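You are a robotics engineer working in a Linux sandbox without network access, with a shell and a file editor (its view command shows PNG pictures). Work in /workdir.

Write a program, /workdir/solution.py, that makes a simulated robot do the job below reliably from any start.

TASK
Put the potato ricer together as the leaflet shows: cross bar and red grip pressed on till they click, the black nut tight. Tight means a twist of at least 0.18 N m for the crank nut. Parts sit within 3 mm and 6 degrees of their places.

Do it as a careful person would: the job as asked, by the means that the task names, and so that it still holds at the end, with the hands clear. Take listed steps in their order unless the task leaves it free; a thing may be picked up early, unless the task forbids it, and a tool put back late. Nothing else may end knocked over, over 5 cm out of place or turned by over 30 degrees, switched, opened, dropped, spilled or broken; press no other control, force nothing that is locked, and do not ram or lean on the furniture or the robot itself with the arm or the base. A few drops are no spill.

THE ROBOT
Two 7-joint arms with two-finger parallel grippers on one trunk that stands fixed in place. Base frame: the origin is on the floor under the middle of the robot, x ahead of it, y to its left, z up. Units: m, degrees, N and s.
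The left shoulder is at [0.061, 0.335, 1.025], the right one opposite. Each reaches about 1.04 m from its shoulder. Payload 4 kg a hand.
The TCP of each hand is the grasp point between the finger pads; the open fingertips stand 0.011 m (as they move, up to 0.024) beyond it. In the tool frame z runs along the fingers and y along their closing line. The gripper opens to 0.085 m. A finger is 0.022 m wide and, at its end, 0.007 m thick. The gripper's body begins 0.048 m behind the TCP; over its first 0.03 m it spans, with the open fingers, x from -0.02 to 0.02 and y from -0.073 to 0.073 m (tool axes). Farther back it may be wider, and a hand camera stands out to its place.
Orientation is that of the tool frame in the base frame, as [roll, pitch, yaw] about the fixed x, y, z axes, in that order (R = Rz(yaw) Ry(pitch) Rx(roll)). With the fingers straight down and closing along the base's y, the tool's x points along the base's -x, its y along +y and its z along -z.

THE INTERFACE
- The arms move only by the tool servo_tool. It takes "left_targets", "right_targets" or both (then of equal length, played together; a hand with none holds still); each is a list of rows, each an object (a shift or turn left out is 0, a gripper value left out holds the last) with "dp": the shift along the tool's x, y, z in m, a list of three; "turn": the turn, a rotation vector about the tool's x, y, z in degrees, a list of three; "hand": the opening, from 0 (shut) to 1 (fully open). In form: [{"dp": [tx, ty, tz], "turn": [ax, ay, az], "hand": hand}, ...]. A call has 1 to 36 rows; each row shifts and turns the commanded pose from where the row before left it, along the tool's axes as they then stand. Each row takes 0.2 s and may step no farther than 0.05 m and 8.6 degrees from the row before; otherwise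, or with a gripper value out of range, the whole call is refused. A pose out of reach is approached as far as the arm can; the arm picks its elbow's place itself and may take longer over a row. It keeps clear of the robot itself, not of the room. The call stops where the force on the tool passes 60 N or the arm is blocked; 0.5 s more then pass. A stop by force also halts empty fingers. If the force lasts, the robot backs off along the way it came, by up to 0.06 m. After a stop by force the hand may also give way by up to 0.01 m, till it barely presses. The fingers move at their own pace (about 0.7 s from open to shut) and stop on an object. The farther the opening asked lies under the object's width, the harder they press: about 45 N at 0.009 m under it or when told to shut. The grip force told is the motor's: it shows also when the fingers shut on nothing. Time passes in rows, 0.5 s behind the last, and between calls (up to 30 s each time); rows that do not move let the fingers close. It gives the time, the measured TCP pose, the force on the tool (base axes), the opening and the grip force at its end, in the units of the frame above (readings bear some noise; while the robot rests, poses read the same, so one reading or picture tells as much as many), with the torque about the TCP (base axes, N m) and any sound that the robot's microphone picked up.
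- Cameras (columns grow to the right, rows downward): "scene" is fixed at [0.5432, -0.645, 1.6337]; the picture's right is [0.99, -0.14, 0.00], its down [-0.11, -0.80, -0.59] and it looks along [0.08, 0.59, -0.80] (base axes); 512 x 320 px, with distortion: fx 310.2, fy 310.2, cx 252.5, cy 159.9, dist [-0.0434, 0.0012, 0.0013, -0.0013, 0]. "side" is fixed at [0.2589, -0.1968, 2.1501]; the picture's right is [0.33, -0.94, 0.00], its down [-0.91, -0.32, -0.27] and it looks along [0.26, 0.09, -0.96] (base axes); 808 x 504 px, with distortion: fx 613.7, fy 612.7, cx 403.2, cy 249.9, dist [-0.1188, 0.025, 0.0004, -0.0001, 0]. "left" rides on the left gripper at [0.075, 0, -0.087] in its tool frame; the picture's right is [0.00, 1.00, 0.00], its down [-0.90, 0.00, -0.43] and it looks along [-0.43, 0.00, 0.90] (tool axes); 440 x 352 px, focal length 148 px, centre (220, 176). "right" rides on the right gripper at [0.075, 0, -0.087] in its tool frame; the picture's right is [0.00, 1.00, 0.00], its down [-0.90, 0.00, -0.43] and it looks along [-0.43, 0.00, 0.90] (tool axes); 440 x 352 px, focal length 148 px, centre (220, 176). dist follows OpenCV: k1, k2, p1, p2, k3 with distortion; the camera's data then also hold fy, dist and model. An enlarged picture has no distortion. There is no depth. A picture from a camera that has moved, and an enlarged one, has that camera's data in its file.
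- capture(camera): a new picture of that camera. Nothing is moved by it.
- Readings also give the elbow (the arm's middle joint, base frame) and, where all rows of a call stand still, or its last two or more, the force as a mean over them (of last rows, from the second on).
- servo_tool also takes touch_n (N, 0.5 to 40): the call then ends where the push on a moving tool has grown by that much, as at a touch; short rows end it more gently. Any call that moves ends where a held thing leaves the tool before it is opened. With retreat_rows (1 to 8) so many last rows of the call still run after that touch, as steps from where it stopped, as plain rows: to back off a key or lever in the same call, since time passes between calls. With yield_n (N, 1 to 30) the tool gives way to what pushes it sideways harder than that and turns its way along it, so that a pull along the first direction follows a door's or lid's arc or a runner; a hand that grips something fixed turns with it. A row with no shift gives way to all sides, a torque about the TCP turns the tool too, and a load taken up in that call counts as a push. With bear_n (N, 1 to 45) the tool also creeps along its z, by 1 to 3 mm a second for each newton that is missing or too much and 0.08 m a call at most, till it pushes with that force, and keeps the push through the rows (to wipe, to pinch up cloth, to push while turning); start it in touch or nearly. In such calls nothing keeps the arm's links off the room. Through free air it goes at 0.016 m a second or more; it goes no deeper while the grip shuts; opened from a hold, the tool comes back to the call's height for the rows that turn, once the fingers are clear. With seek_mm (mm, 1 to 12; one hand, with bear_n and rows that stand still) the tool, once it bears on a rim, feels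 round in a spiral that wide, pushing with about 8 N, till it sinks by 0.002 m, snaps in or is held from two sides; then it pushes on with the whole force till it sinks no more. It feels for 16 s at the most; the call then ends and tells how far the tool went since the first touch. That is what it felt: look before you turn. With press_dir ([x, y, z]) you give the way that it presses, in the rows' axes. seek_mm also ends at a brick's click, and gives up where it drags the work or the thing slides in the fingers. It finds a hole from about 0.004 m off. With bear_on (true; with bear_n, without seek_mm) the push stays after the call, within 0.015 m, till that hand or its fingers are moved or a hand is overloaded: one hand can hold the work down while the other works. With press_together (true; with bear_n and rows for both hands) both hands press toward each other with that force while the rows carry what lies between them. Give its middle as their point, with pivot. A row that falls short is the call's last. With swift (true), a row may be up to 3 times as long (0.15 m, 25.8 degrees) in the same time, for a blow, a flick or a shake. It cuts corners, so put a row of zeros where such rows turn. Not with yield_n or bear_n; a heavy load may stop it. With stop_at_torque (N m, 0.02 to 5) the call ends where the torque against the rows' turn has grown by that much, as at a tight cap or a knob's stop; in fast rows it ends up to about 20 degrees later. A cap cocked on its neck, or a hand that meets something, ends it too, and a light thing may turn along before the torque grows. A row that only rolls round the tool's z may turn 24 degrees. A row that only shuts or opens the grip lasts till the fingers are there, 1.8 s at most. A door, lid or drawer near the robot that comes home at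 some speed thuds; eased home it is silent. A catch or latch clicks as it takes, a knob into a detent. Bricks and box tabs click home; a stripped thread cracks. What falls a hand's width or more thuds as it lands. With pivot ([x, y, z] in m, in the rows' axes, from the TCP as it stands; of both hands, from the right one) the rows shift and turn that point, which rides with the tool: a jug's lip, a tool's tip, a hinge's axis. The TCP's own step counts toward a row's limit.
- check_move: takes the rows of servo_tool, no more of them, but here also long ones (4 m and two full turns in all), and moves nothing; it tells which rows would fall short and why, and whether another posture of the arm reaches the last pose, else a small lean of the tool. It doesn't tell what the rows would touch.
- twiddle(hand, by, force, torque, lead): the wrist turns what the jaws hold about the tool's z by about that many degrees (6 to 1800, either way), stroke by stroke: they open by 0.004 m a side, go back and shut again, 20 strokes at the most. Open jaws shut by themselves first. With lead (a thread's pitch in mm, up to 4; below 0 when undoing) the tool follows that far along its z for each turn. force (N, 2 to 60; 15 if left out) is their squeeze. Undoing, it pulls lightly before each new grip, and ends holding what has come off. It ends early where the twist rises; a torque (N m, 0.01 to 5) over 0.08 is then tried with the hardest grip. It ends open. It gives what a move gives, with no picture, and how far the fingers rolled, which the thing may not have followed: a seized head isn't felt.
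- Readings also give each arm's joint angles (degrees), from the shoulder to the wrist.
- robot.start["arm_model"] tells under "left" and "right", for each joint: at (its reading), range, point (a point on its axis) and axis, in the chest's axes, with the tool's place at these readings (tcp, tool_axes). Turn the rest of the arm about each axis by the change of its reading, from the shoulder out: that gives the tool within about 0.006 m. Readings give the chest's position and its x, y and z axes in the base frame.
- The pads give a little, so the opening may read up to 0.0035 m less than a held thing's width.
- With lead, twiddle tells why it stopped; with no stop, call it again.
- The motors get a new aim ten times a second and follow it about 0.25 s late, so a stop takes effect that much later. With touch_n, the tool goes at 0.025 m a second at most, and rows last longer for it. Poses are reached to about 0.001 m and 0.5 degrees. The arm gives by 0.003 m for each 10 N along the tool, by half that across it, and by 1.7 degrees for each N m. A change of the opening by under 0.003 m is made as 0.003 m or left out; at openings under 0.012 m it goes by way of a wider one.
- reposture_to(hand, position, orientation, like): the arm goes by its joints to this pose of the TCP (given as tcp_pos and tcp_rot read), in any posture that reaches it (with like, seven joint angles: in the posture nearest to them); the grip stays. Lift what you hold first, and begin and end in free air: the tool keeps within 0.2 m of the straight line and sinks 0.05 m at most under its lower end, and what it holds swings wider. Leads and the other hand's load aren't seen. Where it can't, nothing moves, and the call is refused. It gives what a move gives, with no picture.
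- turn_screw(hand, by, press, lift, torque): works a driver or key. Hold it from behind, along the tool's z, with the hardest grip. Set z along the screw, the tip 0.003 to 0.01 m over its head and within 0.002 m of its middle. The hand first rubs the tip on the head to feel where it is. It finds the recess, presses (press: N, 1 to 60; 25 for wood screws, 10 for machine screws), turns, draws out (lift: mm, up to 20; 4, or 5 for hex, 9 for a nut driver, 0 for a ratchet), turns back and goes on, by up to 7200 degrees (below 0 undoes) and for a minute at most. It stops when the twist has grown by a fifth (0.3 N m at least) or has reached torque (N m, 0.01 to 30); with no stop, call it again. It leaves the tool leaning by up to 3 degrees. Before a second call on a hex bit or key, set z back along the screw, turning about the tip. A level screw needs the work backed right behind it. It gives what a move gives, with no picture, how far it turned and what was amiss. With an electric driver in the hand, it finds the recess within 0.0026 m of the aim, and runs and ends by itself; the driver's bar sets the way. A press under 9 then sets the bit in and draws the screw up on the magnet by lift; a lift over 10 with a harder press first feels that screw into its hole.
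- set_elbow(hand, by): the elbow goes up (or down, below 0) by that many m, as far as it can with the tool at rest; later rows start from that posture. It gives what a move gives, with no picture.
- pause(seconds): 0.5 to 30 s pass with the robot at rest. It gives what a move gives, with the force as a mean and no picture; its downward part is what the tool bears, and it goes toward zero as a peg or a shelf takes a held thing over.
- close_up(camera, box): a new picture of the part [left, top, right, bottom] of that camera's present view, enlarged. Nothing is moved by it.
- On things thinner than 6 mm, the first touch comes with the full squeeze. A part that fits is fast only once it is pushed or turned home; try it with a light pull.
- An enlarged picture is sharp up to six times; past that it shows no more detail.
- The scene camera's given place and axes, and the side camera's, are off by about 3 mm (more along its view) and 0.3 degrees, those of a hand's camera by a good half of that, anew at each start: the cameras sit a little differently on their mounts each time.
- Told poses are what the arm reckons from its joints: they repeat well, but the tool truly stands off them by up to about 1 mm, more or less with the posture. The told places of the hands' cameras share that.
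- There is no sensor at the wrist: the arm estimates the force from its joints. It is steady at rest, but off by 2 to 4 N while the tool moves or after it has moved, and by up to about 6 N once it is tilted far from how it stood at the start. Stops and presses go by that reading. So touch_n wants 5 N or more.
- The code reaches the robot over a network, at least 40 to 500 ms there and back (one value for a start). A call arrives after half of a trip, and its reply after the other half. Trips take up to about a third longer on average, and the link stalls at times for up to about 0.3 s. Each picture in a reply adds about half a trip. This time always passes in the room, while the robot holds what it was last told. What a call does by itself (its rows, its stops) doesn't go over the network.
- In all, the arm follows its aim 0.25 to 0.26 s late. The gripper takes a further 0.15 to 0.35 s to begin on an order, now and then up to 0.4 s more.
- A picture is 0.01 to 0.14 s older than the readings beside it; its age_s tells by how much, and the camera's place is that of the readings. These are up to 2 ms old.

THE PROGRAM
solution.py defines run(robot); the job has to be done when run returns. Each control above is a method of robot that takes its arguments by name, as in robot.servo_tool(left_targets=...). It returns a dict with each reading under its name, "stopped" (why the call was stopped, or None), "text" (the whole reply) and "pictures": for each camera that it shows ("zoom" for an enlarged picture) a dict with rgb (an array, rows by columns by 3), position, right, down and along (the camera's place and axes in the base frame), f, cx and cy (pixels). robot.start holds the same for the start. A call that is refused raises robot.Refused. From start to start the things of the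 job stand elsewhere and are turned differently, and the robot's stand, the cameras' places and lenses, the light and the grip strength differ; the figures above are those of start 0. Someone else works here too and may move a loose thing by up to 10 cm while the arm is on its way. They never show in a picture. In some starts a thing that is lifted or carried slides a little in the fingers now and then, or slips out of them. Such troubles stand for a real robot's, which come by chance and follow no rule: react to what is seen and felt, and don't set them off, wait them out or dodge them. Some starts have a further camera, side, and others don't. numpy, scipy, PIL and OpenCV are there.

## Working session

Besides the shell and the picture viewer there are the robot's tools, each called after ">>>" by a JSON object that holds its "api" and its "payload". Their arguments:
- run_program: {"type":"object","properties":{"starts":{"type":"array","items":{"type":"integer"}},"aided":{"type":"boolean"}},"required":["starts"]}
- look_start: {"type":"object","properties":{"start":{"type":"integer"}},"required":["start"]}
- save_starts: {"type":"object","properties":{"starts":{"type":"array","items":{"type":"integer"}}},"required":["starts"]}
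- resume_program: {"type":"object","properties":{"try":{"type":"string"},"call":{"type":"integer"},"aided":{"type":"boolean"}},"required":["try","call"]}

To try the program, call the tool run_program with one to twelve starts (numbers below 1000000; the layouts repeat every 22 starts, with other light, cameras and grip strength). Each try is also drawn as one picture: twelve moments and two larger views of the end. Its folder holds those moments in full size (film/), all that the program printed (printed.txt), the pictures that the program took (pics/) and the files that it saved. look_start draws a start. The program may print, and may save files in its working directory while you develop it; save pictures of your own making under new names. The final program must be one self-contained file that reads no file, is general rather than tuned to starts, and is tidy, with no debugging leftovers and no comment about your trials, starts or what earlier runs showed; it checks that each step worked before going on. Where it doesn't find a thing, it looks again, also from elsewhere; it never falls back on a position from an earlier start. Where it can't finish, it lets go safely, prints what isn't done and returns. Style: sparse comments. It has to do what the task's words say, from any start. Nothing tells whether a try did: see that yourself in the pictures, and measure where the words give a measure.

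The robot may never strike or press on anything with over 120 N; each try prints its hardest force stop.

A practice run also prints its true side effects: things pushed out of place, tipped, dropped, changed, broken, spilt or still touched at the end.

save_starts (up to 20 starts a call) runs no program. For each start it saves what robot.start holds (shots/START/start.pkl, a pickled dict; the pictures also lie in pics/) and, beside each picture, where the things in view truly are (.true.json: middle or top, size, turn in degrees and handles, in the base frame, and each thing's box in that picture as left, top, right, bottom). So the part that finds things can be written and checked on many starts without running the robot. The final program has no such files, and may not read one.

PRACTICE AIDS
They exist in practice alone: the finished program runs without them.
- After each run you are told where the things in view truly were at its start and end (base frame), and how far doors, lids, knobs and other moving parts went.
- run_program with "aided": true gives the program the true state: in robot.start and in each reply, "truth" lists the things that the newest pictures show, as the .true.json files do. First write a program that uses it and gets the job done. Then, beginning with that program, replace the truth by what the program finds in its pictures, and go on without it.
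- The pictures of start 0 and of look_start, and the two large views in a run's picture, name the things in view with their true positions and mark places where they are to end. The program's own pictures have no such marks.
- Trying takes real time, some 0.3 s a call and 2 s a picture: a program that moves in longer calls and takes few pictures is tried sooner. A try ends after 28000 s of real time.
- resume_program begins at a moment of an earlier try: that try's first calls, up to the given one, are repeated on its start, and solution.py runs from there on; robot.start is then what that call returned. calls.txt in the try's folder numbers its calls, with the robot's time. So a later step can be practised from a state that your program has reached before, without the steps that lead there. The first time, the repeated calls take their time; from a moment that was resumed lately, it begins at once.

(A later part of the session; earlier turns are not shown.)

```bash
cd /workdir; cat dev/src/10_geom.py dev/src/20_models.py dev/src/30_fit.py
```

```text
"""Puts the potato ricer together with two arms, guided by the hand cameras and by touch."""
import contextlib
import functools
import itertools
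from collections import namedtuple

import cv2
import numpy as np
from scipy.spatial import ConvexHull, cKDTree
from scipy.spatial.transform import Rotation

TABLE = 0.74
UP = np.array([0.0, 0.0, 1.0])


# ---------------------------------------------------------------- geometry

def unit(angle):
    return np.array([np.cos(np.radians(angle)), np.sin(np.radians(angle)), 0.0])


def wrap(angle, period=360):
    return (angle + period / 2) % period - period / 2


def bearing(v):
    return np.degrees(np.arctan2(v[1], v[0]))


def norm(v):
    return np.linalg.norm(v, axis=-1)


def at(p, z):
    return np.array([p[0], p[1], z])


def spin(axis, angle):
    return Rotation.from_rotvec(np.asarray(axis, float) * angle, degrees=True).as_matrix()


def pose(p=(0, 0, 0), R=np.eye(3)):
    T = np.eye(4)
    T[:3, :3], T[:3, 3] = R, p
    return T


def upright(p, yaw=0.0):
    return pose(p, spin(UP, yaw))


def inverse(T):
    return pose(-T[:3, :3].T @ T[:3, 3], T[:3, :3].T)


def apply(T, P):
    return np.asarray(P, float) @ T[:3, :3].T + T[:3, 3]


def shifted(T, d):
    return pose(T[:3, 3] + d, T[:3, :3])


def turned(T, centre, axis, angle):
    R = spin(axis, angle)
    return pose(centre + R @ (T[:3, 3] - centre), R @ T[:3, :3])


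def at_axis(T, other):
    """The pose T moved onto the plumb line through another one."""
    return pose(at(other[:3, 3], T[2, 3]), T[:3, :3])


def yaw_of(T):
    return bearing(T[:3, 0])


def lean_of(T):
    return np.degrees(np.arccos(np.clip(T[2, 2], -1, 1)))


def lies(T):
    return bool(lean_of(T) > 20)


def apart(A, B):
    """The distance and the angle between two poses."""
    return norm(A[:3, 3] - B[:3, 3]), np.degrees(Rotation.from_matrix(A[:3, :3] @ B[:3, :3].T).magnitude())


def tool_axes(heading, tilt=0.0, roll=0.0):
    """Fingers down with the camera toward heading; a positive tilt swings the fingers that way."""
    return Rotation.from_euler('ZYX', [heading, -tilt, 180 + roll], degrees=True).as_matrix()


def tool_angles(R, near):
    heading, pitch, roll = Rotation.from_matrix(R).as_euler('ZYX', degrees=True)
    return np.array([near + wrap(heading - near), -pitch, wrap(roll - 180)])


# ---------------------------------------------------------------- shapes, given in mm

def ring(radius, z, x=0.0, y=0.0, count=None):
    a = np.linspace(0, 2 * np.pi, count or (72 if radius > 30 else 32), endpoint=False)
    return np.c_[x + radius * np.cos(a), y + radius * np.sin(a), np.full(len(a), float(z))]


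def lathe(*profile, x=0.0, y=0.0):
    count = 72 if max(r for r, _ in profile) > 30 else 32
    return np.vstack([ring(r, z, x, y, count) for r, z in profile])


def block(xs, ys, zs):
    return np.array(list(itertools.product(xs, ys, zs)), float)


def rod(a, b, radius):
    a, b = np.array(a, float), np.array(b, float)
    across = np.linalg.svd((b - a)[None])[2][1:]
    section = ring(radius, 0, count=16)[:, :2] @ across
    return np.vstack([a + section, b + section])


def loop(points):
    return np.vstack([points, points[:1]])


def spaced(a, b, counts):
    """Points spread along the segments a-b, and the segment that each lies on."""
    index = np.repeat(np.arange(len(a)), counts)
    share = (np.arange(len(index)) - np.repeat(np.cumsum(counts) - counts, counts) + 0.5) / counts[index]
    return a[index] + (b - a)[index] * share[:, None], index


class Solid:
    def __init__(self, points):
        points = np.asarray(points, float) / 1000
        hull = ConvexHull(points)
        self.corners = points[hull.vertices]
        self.planes = np.unique(hull.equations.round(6), axis=0)
        self.triangles = points[hull.simplices]
        normals, edges = hull.equations[:, :3], []
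        for i, k in itertools.product(range(len(normals)), range(3)):
            j = hull.neighbors[i, k]
            if i < j and normals[i] @ normals[j] < 0.9999:
                edges.append([*np.delete(self.triangles[i], k, axis=0), normals[i], normals[j]])
        self.edges = np.array(edges)

    def hides(self, points, eye):
        depth = points @ self.planes[:, :3].T + self.planes[:, 3] + 2e-4
        rate = (eye - points) @ self.planes[:, :3].T
        reach = -depth / np.where(np.abs(rate) < 1e-12, 1e-12, rate)
        enter = np.where(rate < 0, reach, 0).max(1, initial=0)
        return enter < np.where(rate >= 0, reach, 1).min(1, initial=1)

    def skin(self, step):
        found = [self.corners]
        for a, b, c in self.triangles:
            n = int(max(norm(b - a), norm(c - a), norm(c - b)) / step) + 1
            u, v = np.array([(i, j) for i in range(n + 1) for j in range(n + 1 - i)]).T / n
            found.append(a + u[:, None] * (b - a) + v[:, None] * (c - a))
        return np.vstack(found)


class Model:
    """Convex solids whose edges show, plain ones whose edges don't, and further lines."""

    def __init__(self, solids=(), plain=(), lines=(), hollow=None):
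        drawn = [Solid(s) for s in solids]
        self.solids = drawn + [Solid(s) for s in plain]
        edges = [s.edges for s in drawn]
        for line in lines:
            line = np.asarray(line, float) / 1000
            edges.append(np.stack([line[:-1], line[1:], 0 * line[1:], 0 * line[1:]], 1))
        self.edges = np.concatenate(edges) if edges else np.zeros((0, 4, 3))
        self.corners = np.vstack([s.corners for s in self.solids] + [self.edges[:, 0], self.edges[:, 1]])
        self.middle = (self.corners.min(0) + self.corners.max(0)) / 2
        self.radius = norm(self.corners - self.middle).max()
        self.hollow, self._skin = hollow, None

    @property
    def skin(self):
        if self._skin is None:
            step = 0.003 if self.radius < 0.11 else 0.005 if self.radius < 0.2 else 0.012
            points = np.vstack([s.skin(step) for s in self.solids])
            if self.hollow:
                points = points[~self.hollow(points)]
            self._skin = points[np.unique(np.round(points / step), axis=0, return_index=True)[1]]
        return self._skin

    def hides(self, T, points, eye):
        back = inverse(T)
        points, eye = apply(back, points), apply(back, eye)
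        hidden = np.zeros(len(points), bool)
        for solid in self.solids:
            hidden |= solid.hides(points, eye)
        return hidden

    def outline(self, T, eye, spacing):
        """Points and tangents, in the model's frame, of the edges that face the eye."""
        eye = apply(inverse(T), eye)
        a, b, n1, n2 = self.edges.transpose(1, 0, 2)
        sight = eye - (a + b) / 2
        f1, f2 = (n1 * sight).sum(1) > 0, (n2 * sight).sum(1) > 0
        keep = (f1 != f2) | (f1 & ((n1 * n2).sum(1) < 0.8)) | (norm(n1) == 0)
        a, b, sight = a[keep], b[keep], sight[keep]
        ends = np.cumsum(norm(np.cross(b - a, sight)) / norm(sight) ** 2 / spacing).astype(int)
        points, index = spaced(a, b, np.diff(ends, prepend=0))
        seen = ~self.hides(np.eye(4), points, eye)
        return points[seen], ((b - a) / norm(b - a)[:, None])[index][seen]


def blades():
    pieces, lines = [], []
    for start in (0, 180):
        def rim(radius, share, lift=0.0):
            return at(radius * unit(start + 120 * share), 3.5 + 16 * share + lift)
        shares = np.linspace(0, 1, 13)
        for k in (0, 4, 8):
            pieces.append([rim(r, s, dz) for r in (11, 53) for s in shares[k:k + 5] for dz in (-2.5, -1)])
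        lines.append([rim(12, 0)] + [rim(53, s) for s in shares] + [rim(12, 1)])
    return pieces, lines


def lobes(z):
    return [at((14.5 + 0.6 * (-1) ** (k // 3 % 2) * (1 if k % 3 == 1 else 0.5)) * unit(5 * k), z) for k in range(73)]


def legs():
    pieces = []
    for angle in (30, 150, 270):
        d = unit(angle)
        pieces += [lathe((9, 0), (9, 6), x=100 * d[0], y=100 * d[1]), rod(at(100 * d, 5), at(96 * d, 32), 3.5),
                   rod(at(96 * d, 32), at(68 * d, 50), 3.5)]
    return pieces


SHAFT_TOP = [lathe((5, 27), (5, 86)), block((-4, 4), (-4, 4), (86, 96)), lathe((3, 96), (3, 108.4), (2.4, 109))]
HANDLE = [rod((-104, 0, 80), (-195, 0, 80), 11), rod((-84, 0, 80), (-104, 0, 80), 4)]
RIM = [loop(ring(92.3, 104)), loop(ring(88, 104))]
RIM_MODEL = Model(plain=[lathe((1, 0), (1, 1))], lines=RIM)
PIN = lathe((4, 6), (4, 27), (3, 28), x=72)
PIN_MODEL = Model([PIN], lines=[[(55, -8, 6), *[(72, 0, 6) + 8 * unit(a) for a in range(-90, 91, 15)], (55, 8, 6)]])
SHAFT_MODEL = Model([lathe((5, 76), (5, 86))] + SHAFT_TOP[1:])
MODELS = {
    'bowl': Model(HANDLE + legs(), [lathe((54, 27), (63, 28), (92.3, 104))], RIM,
                  hollow=lambda p: (p[:, 2] > 0.1035) & (norm(p[:, :2]) < 0.087)),
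    'disc': Model([lathe((59, 0), (59, 3)), lathe((7, 3), (7, 21), (5, 23))]),
    'paddle': Model([lathe((12, 0), (12, 27))] + SHAFT_TOP, *blades()),
    'spring': Model([lathe((8.5, 1), (8.5, 40))], lines=[loop(ring(6.1, 40))]),
    'bar': Model([block((-98, 98), (-11, 11), (11, 14)), lathe((11, 14), (11, 24))],
                 [block((s * 92, s * 98), (-11, 11), (0, 11)) for s in (-1, 1)], [loop(ring(5.75, 24))]),
    'crank': Model([lathe((11, 0), (11, 12)), np.vstack([block((8,), (-8, 8), (0, 6)), lathe((8, 0), (8, 6), x=72)]),
                    PIN], lines=[loop(ring(6.15, 12, count=8)[1::2])]),
    'nut': Model(plain=[lathe((14, 0), (14, 15), (13.1, 18))], lines=[lobes(0), lobes(15), loop(ring(13.15, 18))]),
    'grip': Model([lathe((8.5, 0), (13.2, 12), (14, 26), (11.9, 35), (5.7, 38.6))], lines=[loop(ring(12, 35))]),
}


def finger_reach(gap):
    """How far the fingertips stand beyond the TCP."""
    return np.interp(gap, [0.021, 0.030, 0.042, 0.059, 0.085], [0.024, 0.0236, 0.0224, 0.019, 0.011])


def hand_boxes(gap):
    """The gripper as boxes (low and high corner) in the tool frame; the first two are the pads."""
    g, tip = gap * 500, finger_reach(gap) * 1000
    sided = [(11, g, g + 7, tip - 38, tip), (7.5, g + 6, g + 13, tip - 46, tip - 8),
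             (20, 0.8 * g + 3, g + 28, tip - 62, tip - 42), (20, 0, 0.5 * g + 48, tip - 80, tip - 62),
             (20, 0, 0.3 * g + 63, -112, tip - 80)]
    boxes = [((-x, min(s * a, s * b), z0), (x, max(s * a, s * b), z1)) for x, a, b, z0, z1 in sided for s in (1, -1)]
    boxes += [((-32, -32, -100), (32, 32, -54)), ((-44, -44, -380), (44, 44, -92)), ((38, -15, -120), (102, 15, -82)),
              ((-58, -25, -128), (-34, 25, -84)), ((38, -47, -185), (84, 47, -138))]
    return np.array(boxes) / 1000


@functools.lru_cache(None)
def hand_model(gap_mm, count=None):
    return Model(plain=[block(*(1000 * box.T + [-0.5, 0.5])) for box in hand_boxes(gap_mm / 1000)[:count]])


def pad_model(gap):
    g, corner = gap * 500 - 0.4, np.radians([0, 22.5, 45, 67.5, 90])
    half = [(10.8, -26.5)] + [(6 + 4.8 * np.cos(a), 6.2 + 4.8 * np.sin(a)) for a in corner]
    profile = half + [(-x, z) for x, z in half]
    return Model([[(x, s * y, z) for x, z in profile for y in (g, g + 6.7)] for s in (-1, 1)],
                 lines=[[(x, s * (g + 1.7), z) for x, z in half[:4]] for s in (-1, 1)])


def resting(name, R):
    """The pose of a part that lies in the attitude R with its middle over the origin."""
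    model = MODELS[name]
    return pose(at(-R @ model.middle, TABLE - (model.corners @ R[2]).min()), R)


def tipped(angle):
    return spin((0, 1, 0), -angle)


STANDING = np.eye(3)
# For each way that a part can lie: its attitude, and the yaws that look different.
RESTS = {
    'disc': [(STANDING, [0])],
    'paddle': [(STANDING, range(0, 180, 15)), (tipped(113.4) @ spin(UP, 22.3), range(0, 360, 12))],
    'bar': [(STANDING, range(0, 180, 6))],
    'crank': [(STANDING, range(0, 360, 10))],
    'grip': [(tipped(83), range(0, 360, 20)), (STANDING, [0])],
    'nut': [(STANDING, [0]), (tipped(89), range(0, 180, 20))],
    'spring': [(STANDING, [0]), (tipped(89), range(0, 180, 15))],
}
NAMES = {'bowl': 'bowl', 'disc': 'sieve disc', 'paddle': 'paddle', 'spring': 'spring', 'bar': 'cross bar',
         'crank': 'crank arm', 'nut': 'nut', 'grip': 'red grip'}
COLOURS = {'grip': 'red', 'nut': 'black'}


# ---------------------------------------------------------------- fitting models to pictures

DIRECTIONS = 12


class View:
    def __init__(self, picture, eye=None, blockers=()):
        self.rgb = np.asarray(picture['rgb'])
        self.eye = np.asarray(picture['position'] if eye is None else eye, float)
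        self.axes = np.array([picture['right'], picture['down'], picture['along']], float)
        self.f, self.centre = picture['f'], np.array([picture['cx'], picture['cy']]) - 0.5
        self.size = np.array(self.rgb.shape[1::-1])
        self.blockers = list(blockers)
        self._edges = {}

    def project(self, points):
        local = (points - self.eye) @ self.axes.T
        return self.centre + self.f * local[..., :2] / np.maximum(local[..., 2:], 1e-3)

    def on_plane(self, pixels, z):
        pixels = np.asarray(pixels, float)
        ray = np.concatenate([(pixels - self.centre) / self.f, np.ones(pixels.shape[:-1] + (1,))], -1) @ self.axes
        return self.eye + ray * (z - self.eye[2]) / np.minimum(ray[..., 2:], -1e-3)

    def shows(self, points, others=()):
        pixels = self.project(points)
        seen = ((pixels > 3) & (pixels < self.size - 4)).all(-1)
        for model, T in (*self.blockers, *others):
            seen[seen] = ~model.hides(T, points[seen], self.eye)
        return seen

    def edges(self, slack):
        """Edge strength for each direction, stacked; slack (pixels) widens the ridges."""
        if slack not in self._edges:
            self._edges[slack] = self._spread(slack) if slack else self._ridges()
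        return self._edges[slack]

    def _ridges(self):
        r, g, b = cv2.split(cv2.GaussianBlur(np.log(self.rgb.astype(np.float32) + 30), (0, 0), 0.9))
        channels = cv2.merge([(r + g + b) / 3, (r + g) / 2 - b, 0.7 * (r - g)])
        gx, gy = (cv2.Scharr(channels, cv2.CV_32F, *d) / 32 for d in ((1, 0), (0, 1)))
        xx, xy, yy = (gx * gx).sum(2), (gx * gy).sum(2), (gy * gy).sum(2)
        strength = np.sqrt(xx + yy)
        scale = cv2.GaussianBlur(cv2.dilate(strength, np.ones((5, 5))), (0, 0), 1) + 2.5 * np.median(strength) + 0.004
        along = []
        for k in range(DIRECTIONS):
            c, s = (float(v) for v in unit(180 * k / DIRECTIONS)[:2])
            along.append(np.sqrt(np.maximum(c * c * xx + 2 * c * s * xy + s * s * yy, 0)))
        return np.vstack([np.maximum(along[k] - along[k - DIRECTIONS // 2], 0) / scale for k in range(DIRECTIONS)])

    def _spread(self, slack):
        disk = cv2.getStructuringElement(cv2.MORPH_ELLIPSE, (2 * slack - 1,) * 2)
        return cv2.GaussianBlur(cv2.dilate(self.edges(0), disk), (0, 0), 0.6 * slack)

    def respond(self, points, tangents, slack):
        pixels = self.project(points)
        run = self.project(points + 1e-4 * tangents) - pixels
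        k = np.round(np.arctan2(run[..., 0], -run[..., 1]) / np.pi * DIRECTIONS) % DIRECTIONS
        inside = ((pixels > 1) & (pixels < self.size - 2)).all(-1)
        u, v = pixels[..., 0].astype(np.float32), (pixels[..., 1] + k * self.size[1]).astype(np.float32)
        return cv2.remap(self.edges(slack), u, v, cv2.INTER_LINEAR) * inside


class Fit:
    """Searches the pose in which a model's edges lie best on the edges of one or more views.

    shifts and turns list the freedoms as (direction, range in m) and (axis, range in degrees).
    """

    def __init__(self, views, model, T, shifts, turns=(), others=(), pivot=None, stiffness=0.02):
        self.views, self.model, self.others, self.stiffness = views, model, others, stiffness
        self.start, self.pivot = T, apply(T, model.middle) if pivot is None else pivot
        self.moves = np.array([np.r_[np.multiply(d, r), 0, 0, 0] for d, r in shifts] +
                              [np.r_[0, 0, 0, np.multiply(a, np.radians(r))] for a, r in turns])
        self.T, self.score, self.seen = T, 0.0, 0.0
        if self._sample(T):
            self._search()

    def _poses(self, values):
        move = values @ self.moves
        R = Rotation.from_rotvec(move[:, 3:]).as_matrix()
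        return R @ self.start[:3, :3], self.pivot + move[:, :3] + R @ (self.start[:3, 3] - self.pivot)

    def _sample(self, T):
        self.samples, total = [], 0
        for view in self.views:
            points, tangents = self.model.outline(T, view.eye, 2.5 / view.f)
            seen = np.flatnonzero(view.shows(apply(T, points), self.others))
            total += len(points)
            if len(seen):
                self.samples.append((view, points[seen], tangents[seen]))
        count = sum(len(s[1]) for s in self.samples)
        self.seen = count / max(total, 1)
        return count >= 8

    def _rate(self, values, slack):
        R, p = self._poses(values)
        R, responses = R.transpose(0, 2, 1), []
        thin = 1 + sum(len(s[1]) for s in self.samples) // (120 if slack else 500)
        for view, points, tangents in self.samples:
            responses.append(view.respond(points[::thin] @ R + p[:, None], tangents[::thin] @ R, slack))
        return np.hstack(responses).mean(1) - self.stiffness * (values ** 2).sum(1)

    def _pixels(self):
        """How far the edges travel over the range of each freedom."""
        R, p = self._poses(0.01 * np.eye(len(self.moves)))
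        travel = [norm(v.project(pts @ R.transpose(0, 2, 1) + p[:, None]) - v.project(apply(self.start, pts)))
                  for v, pts, _ in self.samples]
        return np.maximum(100 * np.percentile(np.hstack(travel), 80, axis=1), 1.0)

    def _climb(self, value, step, slack, rounds):
        around = np.array(list(itertools.product((0, -1, 1), repeat=len(value))))
        for _ in range(rounds):
            values = np.clip(value + around * step, -1.2, 1.2)
            rates = self._rate(values, slack)
            value = values[rates.argmax()]
            if rates.argmax() == 0:
                break
        return value, rates.max()

    def _search(self):
        pixels = self._pixels()
        slack = next((s for s in (2, 4, 8) if np.prod(2 * np.ceil(pixels / (1.5 * s)) + 1) < 12000), 16)
        axes = [np.linspace(-1, 1, 2 * int(np.ceil(n / (1.5 * slack))) + 1) for n in pixels]
        grid = np.array(list(itertools.product(*axes)))
        rates = np.concatenate([self._rate(part, slack) for part in np.array_split(grid, 1 + len(grid) // 2000)])
        tried = []
        for _ in range(min(len(grid), 3 + slack)):
            value = grid[rates.argmax()]
            rates[np.abs((grid - value) * pixels).max(1) < 2 * slack] = -9
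            for s in (8, 4, 2):
                if s <= slack:
                    value, _ = self._climb(value, 0.6 * s / pixels, s, 4)
            tried.append(self._climb(value, 0.7 / pixels, 0, 6))
        value = max(tried, key=lambda t: t[1])[0]
        for step in (0.5, 0.2, 0.07):
            self.T = pose(*[x[0] for x in self._poses(value[None])][::-1])
            if not self._sample(self.T):
                return
            value, rate = self._climb(value, step / pixels, 0, 12)
        self.T = pose(*[x[0] for x in self._poses(value[None])][::-1])
        self.score = rate + self.stiffness * (value ** 2).sum()


def level(reach):
    return [((1, 0, 0), reach), ((0, 1, 0), reach)]
```

```bash
cd /workdir; cat dev/src/35_survey.py dev/src/40_hand.py
```

```text
# ---------------------------------------------------------------- finding things on the table

def silhouette(view, model, T, grow=0):
    mask = np.zeros(view.size[::-1], np.uint8)
    for solid in model.solids:
        corners = apply(T, solid.corners)
        if ((corners - view.eye) @ view.axes[2]).max() > 0:
            pixels = np.clip(view.project(corners), -4000, 4000).astype(np.float32)
            cv2.fillConvexPoly(mask, np.round(cv2.convexHull(pixels) * 16).astype(np.int32), 1, shift=4)
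    return cv2.dilate(mask, np.ones((2 * grow + 1,) * 2)) if grow else mask


def colour_maps(view):
    """Soft masks of what differs in colour from the table top, and a mask of the top itself."""
    r, g, b = cv2.split(np.log(cv2.GaussianBlur(view.rgb.astype(np.float32), (0, 0), 0.6) + 8))
    yellow, redness = (r + g) / 2 - b, r - g
    likely = (yellow > 0.3) & (redness < 0.4 * yellow)
    if likely.mean() < 0.02:
        likely[:] = True
    yellow, redness, light = yellow / np.median(yellow[likely]), redness - np.median(redness[likely]), g - np.median(g[likely])
    red = np.clip((redness - 0.35) / 0.2, 0, 1)
    grey = np.clip((0.8 - yellow) / 0.25, 0, 1) * (1 - red)
    dark = np.clip((-0.55 - light) / 0.25, 0, 1)
    return {'red': red, 'black': np.clip((0.95 - yellow) / 0.25, 0, 1) * (1 - red) * np.clip((-0.15 - light) / 0.35, 0, 1),
            'metal': grey * (1 - 0.6 * dark), 'any': np.maximum(red, grey), 'top': (yellow > 0.8) & (np.abs(redness) < 0.12)}


class Survey:
    """What a set of wide views shows. Each thing found is struck out of the views."""

    def __init__(self, views):
        self.views, self.maps, self.open, self.spots = views, [colour_maps(v) for v in views], [], []
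        top = []
        for view, maps in zip(views, self.maps):
            v, u = np.mgrid[:view.size[1], :view.size[0]]
            self.spots.append(view.on_plane(np.dstack([u, v]), TABLE)[..., :2])
            count, labels, stats, _ = cv2.connectedComponentsWithStats(cv2.erode(maps['top'].astype(np.uint8), np.ones((3, 3))))
            if count > 1:
                top.append(self.spots[-1][labels == 1 + stats[1:, cv2.CC_STAT_AREA].argmax()][::3])
        corners = cv2.convexHull(np.vstack(top).astype(np.float32))
        self.table = ConvexHull(cv2.approxPolyDP(corners, 0.003, True)[:, 0]).equations
        for view, spots in zip(views, self.spots):
            free = self.inside(spots) > 0.001
            for model, T in view.blockers:
                free &= silhouette(view, model, T, 2) == 0
            self.open.append(free.astype(np.float32))

    def inside(self, points):
        """How far points lie within the outline of the table."""
        return -(points[..., :2] @ self.table[:, :2].T + self.table[:, 2]).max(-1)

    def strike(self, model, T, grow=3):
        for view, free in zip(self.views, self.open):
            free[silhouette(view, model, T, grow) > 0] = 0

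    def bowl(self):
        circle = np.vstack([ring(r, 104, count=24) for r in (88, 92.3)]) / 1000
        tangents = np.cross(UP, circle) / 0.09
        places = np.array([(x, y, TABLE) for x in np.arange(0.45, 1.05, 0.006) for y in np.arange(-0.5, 0.5, 0.006)])
        rates = sum(v.respond(places[:, None] + circle, np.broadcast_to(tangents, (len(places), 48, 3)), 4).mean(1) for v in self.views)
        fits = []
        for _ in range(3):
            place = places[rates.argmax()]
            rates[norm(places - place) < 0.03] = 0
            fits.append(Fit(self.views, RIM_MODEL, pose(place), level(0.01)))
        best = max(fits, key=lambda f: f.score)
        grasp = np.linspace((-0.110, 0, 0.08), (-0.19, 0, 0.08), 12)
        yaws = np.arange(0, 360, 2.0)
        points = np.array([apply(upright(best.T[:3, 3], yaw), grasp) for yaw in yaws])
        red = sum(cv2.remap(cv2.GaussianBlur(m['red'], (0, 0), 4), *v.project(points).astype(np.float32).transpose(2, 0, 1), cv2.INTER_LINEAR).mean(1)
                  for v, m in zip(self.views, self.maps))
        if best.score < 0.25 or red.max() < 0.3:
            return None
        return Fit(self.views, MODELS['bowl'], upright(best.T[:3, 3], yaws[red.argmax()]), level(0.003), [(UP, 3)], pivot=best.T[:3, 3]).T

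    def leaflet(self):
        """The leaning board as a wedge behind the longest straight edge of any large patch."""
        border = []
        for maps, free, spots in zip(self.maps, self.open, self.spots):
            patch = cv2.morphologyEx(((maps['any'] > 0.5) * free).astype(np.uint8), cv2.MORPH_OPEN, np.ones((5, 5)))
            count, labels, stats, _ = cv2.connectedComponentsWithStats(patch)
            beside = cv2.dilate(maps['top'].astype(np.uint8), np.ones((5, 5))) > 0
            for k in range(1, count):
                blob = spots[labels == k]
                if cv2.contourArea(cv2.convexHull(blob.astype(np.float32))) > 0.016 and np.ptp(blob, axis=0).max() > 0.16:
                    border.append(spots[(labels == k) & beside & (self.inside(spots) > 0.02)])
        border = np.vstack(border) if border else np.zeros((0, 2))
        if len(border) < 50:
            return None
        best = (0,)
        for yaw in np.arange(-60, 60.0):
            depth = border @ unit(yaw)[:2]
            counts, steps = np.histogram(depth, np.arange(depth.min() - 0.004, depth.max() + 0.008, 0.004))
            counts = counts[1:] + counts[:-1]
            best = max(best, (counts.max(), yaw, steps[counts.argmax() + 1]))
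        _, yaw, front = best
        along = border[np.abs(border @ unit(yaw)[:2] - front) < 0.005] @ unit(yaw + 90)[:2]
        ends = 1000 * np.percentile(along, [0.5, 99.5]) + [-5, 5]
        wedge = Model(plain=[[(x, y, z) for x, z in ((-3, 0), (178, 272), (250, 0)) for y in ends]])
        return wedge, upright(at(front * unit(yaw), TABLE), yaw)

    def match(self, name, T):
        """Share of the part's outline that is filled and free around, and the most that a view shows of it."""
        gain = area = most = 0.0
        for view, maps, free in zip(self.views, self.maps, self.open):
            body = silhouette(view, MODELS[name], T)
            if not body.any():
                continue
            rim = cv2.dilate(body, np.ones((7, 7))) - cv2.dilate(body, np.ones((3, 3)))
            shown = (body * free).sum()
            gain += (body * free * maps[COLOURS.get(name, 'metal')]).sum() - (rim * free * maps['any']).sum()
            area += shown
            most = max(most, shown / body.sum() * view.shows(apply(T, MODELS[name].corners)).mean())
        return gain / max(area, 1), most

    def candidates(self, name):
        """For each way that a part can lie, the poses that match a patch, with their quality."""
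        model, rests = MODELS[name], [(resting(name, R), yaws, []) for R, yaws in RESTS[name]]
        for view, maps, free in zip(self.views, self.maps, self.open):
            own, other = maps[COLOURS.get(name, 'metal')] * free, maps['any'] * free
            count, _, stats, centres = cv2.connectedComponentsWithStats(cv2.dilate((own > 0.5).astype(np.uint8), np.ones((3, 3))))
            for k, (rest, yaws, found) in itertools.product(range(1, count), rests):
                spot = view.on_plane(centres[k], apply(rest, model.middle)[2])
                poses = [upright(at(spot, 0), yaw) @ rest for yaw in yaws]
                if 0.3 < stats[k, cv2.CC_STAT_AREA] / max(silhouette(view, model, poses[0]).sum(), 1) < 60:
                    found.append(max((self._slide(view, model, T, own, other, free, stats[k]) for T in poses), key=lambda f: f[0]))
        for _, _, found in rests:
            rated = []
            for _, T, view in sorted(found, key=lambda f: -f[0])[:5]:
                for option in (T, Fit([view], model, T, level(0.003), [(UP, 6)]).T):
                    quality, shown = self.match(name, option)
                    rated.append((quality * min(1, shown / 0.5), option))
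            yield sorted((r for r in rated if r[0] > 0.3), key=lambda r: -r[0])

    def part(self, name, doubted):
        def trust(T):
            return 0.6 ** sum(norm(apply(T, MODELS[name].middle) - p) < 0.02 for p in doubted)

        rated = [(quality * 0.8 ** k * trust(T), T) for k, found in enumerate(self.candidates(name)) for quality, T in found]
        return max(rated, key=lambda r: r[0], default=(0, None))[1]

    @staticmethod
    def _slide(view, model, T, own, other, free, box):
        """Slides the outline of a part in the pose T over a patch."""
        middle = apply(T, model.middle)
        half = int(np.abs(view.project(apply(T, model.corners)) - view.project(middle)).max()) + 5
        centre = np.round(view.project(middle))
        body = cv2.getRectSubPix(np.pad(silhouette(view, model, T), 1), (2 * half + 1,) * 2, tuple(centre + 1), patchType=cv2.CV_32F)
        rim = cv2.dilate(body, np.ones((7, 7))) - cv2.dilate(body, np.ones((3, 3)))
        pad = half + half // 2
        window = np.s_[box[1]:box[1] + box[3] + 2 * pad, box[0]:box[0] + box[2] + 2 * pad]
        filled, around = (np.pad(m, pad)[window] for m in (own - 0.35 * free, other))
        gain = cv2.matchTemplate(filled, body, cv2.TM_CCORR) - cv2.matchTemplate(around, rim, cv2.TM_CCORR)
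        _, best, _, place = cv2.minMaxLoc(gain)
        pixel = view.project(middle) + np.array(place) + box[:2] - pad + half - centre
        return best / max(body.sum(), 1), shifted(T, view.on_plane(pixel, middle[2]) - middle), view


# ---------------------------------------------------------------- the hands

class Trouble(Exception):
    """A step didn't work; it may be tried anew after a fresh look."""


REACH = 0.728
WRIST = 0.3095
FULL_GAP = 0.085


class Hand:
    def __init__(self, rig, name):
        self.rig, self.name, self.side = rig, name, 1 if name == 'left' else -1
        start = rig.robot.start
        self.shoulder = np.array(start['chest position']) + np.array([0.061, 0.335 * self.side, 0]) @ np.array(start['chest axes'])
        self.read(start)
        self.lens = View(start['pictures'][name])
        self.lens_axes = self.lens.axes @ self.tool[:3, :3]
        self.mount = apply(inverse(self.tool), self.lens.eye)
        self.aim = np.r_[self.tool[:3, 3], tool_angles(self.tool[:3, :3], -90 * self.side)]
        self.held, self.posture = None, self.joints
        self.home = pose((0.51, 0.35 * self.side, 1.08), tool_axes(0, 22))
        self.aside = pose((0.45, 0.62 * self.side, 1.10), tool_axes(35 * self.side, 22))

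    def read(self, reply):
        if self.name + '_tcp_pos' in reply:
            self.tool = pose(reply[self.name + '_tcp_pos'], Rotation.from_euler('xyz', reply[self.name + '_tcp_rot'], degrees=True).as_matrix())
            self.force = np.array(reply[self.name + '_wrist_force'], float)
            self.gap = reply[self.name + '_finger_gap']
            self.joints = np.array(reply[self.name + '_joint angles'], float)

    def strain(self, poses):
        """A cost for tool poses that grows toward the limits of the arm and is infinite beyond them."""
        arm = poses[..., :3, 3] - WRIST * poses[..., :3, 2] - self.shoulder
        length = norm(arm)
        swing = np.abs(wrap(np.degrees(np.arctan2(poses[..., 1, 0], poses[..., 0, 0]) - np.arctan2(arm[..., 1], arm[..., 0]))))
        across = np.maximum(-self.side * poses[..., 1, 3] - 0.15, 0)
        cost = (np.maximum(length - 0.67, 0) / 0.035) ** 2 + (swing / 130) ** 2 + (across / 0.2) ** 2
        return np.where((length < REACH) & (length > 0.33) & (swing < 150), cost, np.inf)

    def pulled_in(self, T):
        arm = T[:3, 3] - WRIST * T[:3, 2] - self.shoulder
        excess = norm(arm[:2]) - np.sqrt(max((REACH - 0.003) ** 2 - arm[2] ** 2, 0.01))
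        return shifted(T, -max(excess, 0) * unit(bearing(arm)))

    def coordinates(self, T):
        return np.r_[T[:3, 3], tool_angles(T[:3, :3], bearing(T[:3, 3] - WRIST * T[:3, 2] - self.shoulder))]

    def course(self, poses, step=0.04, turn=8.0, count=1):
        """The coordinates along straight legs from the present aim through the poses."""
        points = [self.aim]
        for T in poses:
            a, b = points[-1], self.coordinates(T)
            n = int(np.ceil(max(norm(b[:3] - a[:3]) / step, norm(b[3:] - a[3:]) / turn, count)))
            points += list(np.linspace(a, b, n + 1)[1:])
        return points

    @staticmethod
    def rows(course):
        rows = []
        for a, b in zip(course, course[1:]):
            back = tool_axes(*a[3:]).T
            rows.append({'dp': (back @ (b[:3] - a[:3])).tolist(),
                         'turn': Rotation.from_matrix(back @ tool_axes(*b[3:])).as_rotvec(degrees=True).tolist()})
        return rows

    def can(self, poses):
        rows = self.rows(self.course(poses, 0.3, 45))[:36]
        try:
            return 'fall short' not in self.rig.robot.check_move(**{self.name + '_targets': rows})['text']
        except self.rig.robot.Refused:
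            return True

    def sync(self):
        self.aim = self.coordinates(self.tool)

    def flipped(self):
        return self.joints[5] * self.posture[5] < 0

    def restore_posture(self):
        """At rest, takes the arm back to its first posture if it has drifted far from that."""
        drift = self.joints - self.posture
        if np.abs(drift).max() > 100 or np.abs(drift[3:]).max() > 40:
            orientation = Rotation.from_matrix(self.home[:3, :3]).as_euler('xyz', degrees=True)
            with contextlib.suppress(self.rig.robot.Refused):
                self.rig.read(self.rig.robot.reposture_to(hand=self.name, position=self.home[:3, 3].tolist(),
                                                          orientation=orientation.tolist(), like=self.posture.tolist()))
                self.sync()

    def play(self, rows, **options):
        """Runs rows and tells why they stopped. Only a stop that the options ask for is no trouble."""
        stopped = None
        for k in range(0, len(rows), 36):
            stopped = self.rig.servo({self.name + '_targets': rows[k:k + 36], **options})
            if stopped:
                break
        if stopped or 'bear_n' in options:
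            self.sync()
        if stopped and 'left the tool' in stopped:
            name, self.held = self.held[0] if self.held else 'nut', None
            for _ in range(3):
                self.rig.servo({self.name + '_targets': [{'hand': 0.6}, {}, {}]})
                if self.gap > 0.045:
                    break
            self.sync()
            raise Trouble(f'the {NAMES[name]} slipped out of the {self.name} hand')
        if stopped and not set(options) - {'swift'}:
            raise Trouble(f'the {self.name} hand met something on its way')
        return stopped

    def follow(self, poses, gap=None, step=0.04, turn=8.0, rest=0, **options):
        course = self.course(poses, step, turn)
        rows = self.rows(course) + [{} for _ in range(rest)]
        if gap is not None:
            rows[0]['hand'] = float(np.clip(gap / FULL_GAP, 0, 1))
        self.aim = course[-1]
        return self.play(rows, **options)

    def miss(self, T):
        return apart(T, self.tool)

    def move(self, *poses, gap=None, within=0.002):
        """Moves through free air and corrects until the measured pose is the last one."""
        self.follow(poses, gap, step=0.03 if self.held else 0.045)
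        for _ in range(3):
            distance, angle = self.miss(poses[-1])
            if distance < within and angle < 0.3 + 200 * within:
                return
            if distance > 0.03:
                break
            self.sync()
            self.follow(poses[-1:])
        if self.miss(poses[-1])[0] > max(within, 0.004):
            self.sync()
            raise Trouble(f'the {self.name} hand fell short of its pose')

    def aimed(self):
        return pose(self.aim[:3], tool_axes(*self.aim[3:]))

    def feel(self, shift, force=7):
        """Moves on slowly and tells whether it touched something."""
        return bool(self.follow([shifted(self.aimed(), shift)], step=0.004, touch_n=force))

    def bear(self, force, rows=4, **options):
        return self.play([{} for _ in range(rows)], bear_n=force, press_dir=(-self.tool[2, :3]).tolist(), **options)

    def ease(self, free):
        """Rises until the push on the tool is back at its reading in free air."""
        for _ in range(3):
            push = self.force[2] - free[2]
            if push < 5:
                break
            self.follow([shifted(self.aimed(), UP * push * 0.00022)])
        self.sync()

    def jaws(self, gap):
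        self.play([{'hand': float(np.clip(gap / FULL_GAP, 0, 1))}])

    def blockers(self, tool):
        held = [(MODELS[self.held[0]], tool @ self.held[1])] if self.held else []
        return [(hand_model(round(self.gap * 1000), 11), tool)] + held

    def hidden(self, tool, points, things):
        """Which points the camera would not see with the tool in a pose."""
        eye = apply(tool, self.mount)
        local = (points - eye) @ (self.lens_axes @ tool[:3, :3].T).T
        hidden = (np.abs(local[:, :2]) > [1.4, 1.1] * local[:, 2:]).any(1)
        for model, T in self.blockers(tool) + things:
            hidden |= model.hides(T, points, eye)
        return hidden

    def picture(self, box):
        reply = self.rig.robot.close_up(camera=self.name, box=[float(v) for v in box])
        self.rig.read(reply)
        return View(reply['pictures']['zoom'], apply(self.tool, self.mount), self.blockers(self.tool))

    def look(self, point, radius):
        """An enlarged picture of the surroundings of a point."""
        local = self.lens_axes @ (apply(inverse(self.tool), point) - self.mount)
        size, depth = self.lens.size, max(local[2], 0.02)
        half = np.clip(self.lens.f * radius * norm(local) / depth ** 2, size[1] / 12, size[1] / 2) * size / size[1]
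        centre = np.clip(self.lens.centre + self.lens.f * local[:2] / depth, half, size - half)
        return self.picture([*(centre - half), *(centre + half)])

    def calibrate(self):
        """Finds where the camera sits from the edges of the open fingers."""
        view = self.look(apply(self.tool, (0, 0, -0.005)), 0.043)
        view.blockers = []
        fit = Fit([view], pad_model(self.gap), self.tool, [(axis, 0.007) for axis in self.tool[:3, :3].T], stiffness=0.005)
        if fit.score > 0.35:
            self.mount = self.mount - apply(inverse(self.tool), fit.T[:3, 3])
        return fit.score > 0.35


class Rig:
    def __init__(self, robot):
        self.robot, self.clicks = robot, 0
        self.hands = [Hand(self, 'left'), Hand(self, 'right')]

    def other(self, hand):
        return self.hands[hand is self.hands[0]]

    def read(self, reply):
        for hand in self.hands:
            hand.read(reply)
        heard = ' '.join(line for line in reply['text'].splitlines() if line.startswith('heard'))
        self.clicks += 'snap' in heard or 'click' in heard

    def servo(self, arguments):
        try:
            reply = self.robot.servo_tool(**arguments)
        except self.robot.Refused as refusal:
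            for hand in self.hands:
                hand.sync()
            raise Trouble(f'a move was refused: {refusal}')
        self.read(reply)
        return reply['stopped']

    def move_both(self, poses):
        count = max(len(hand.course([T])) for hand, T in zip(self.hands, poses))
        courses = [hand.course([T], count=count) for hand, T in zip(self.hands, poses)]
        for k in range(0, count, 36):
            stopped = self.servo({hand.name + '_targets': hand.rows(course[k:k + 37]) for hand, course in zip(self.hands, courses)})
            for hand, course in zip(self.hands, courses):
                hand.aim = course[min(k + 36, count)]
                if stopped:
                    hand.sync()
            if stopped:
                raise Trouble('the hands were stopped on their way')
```

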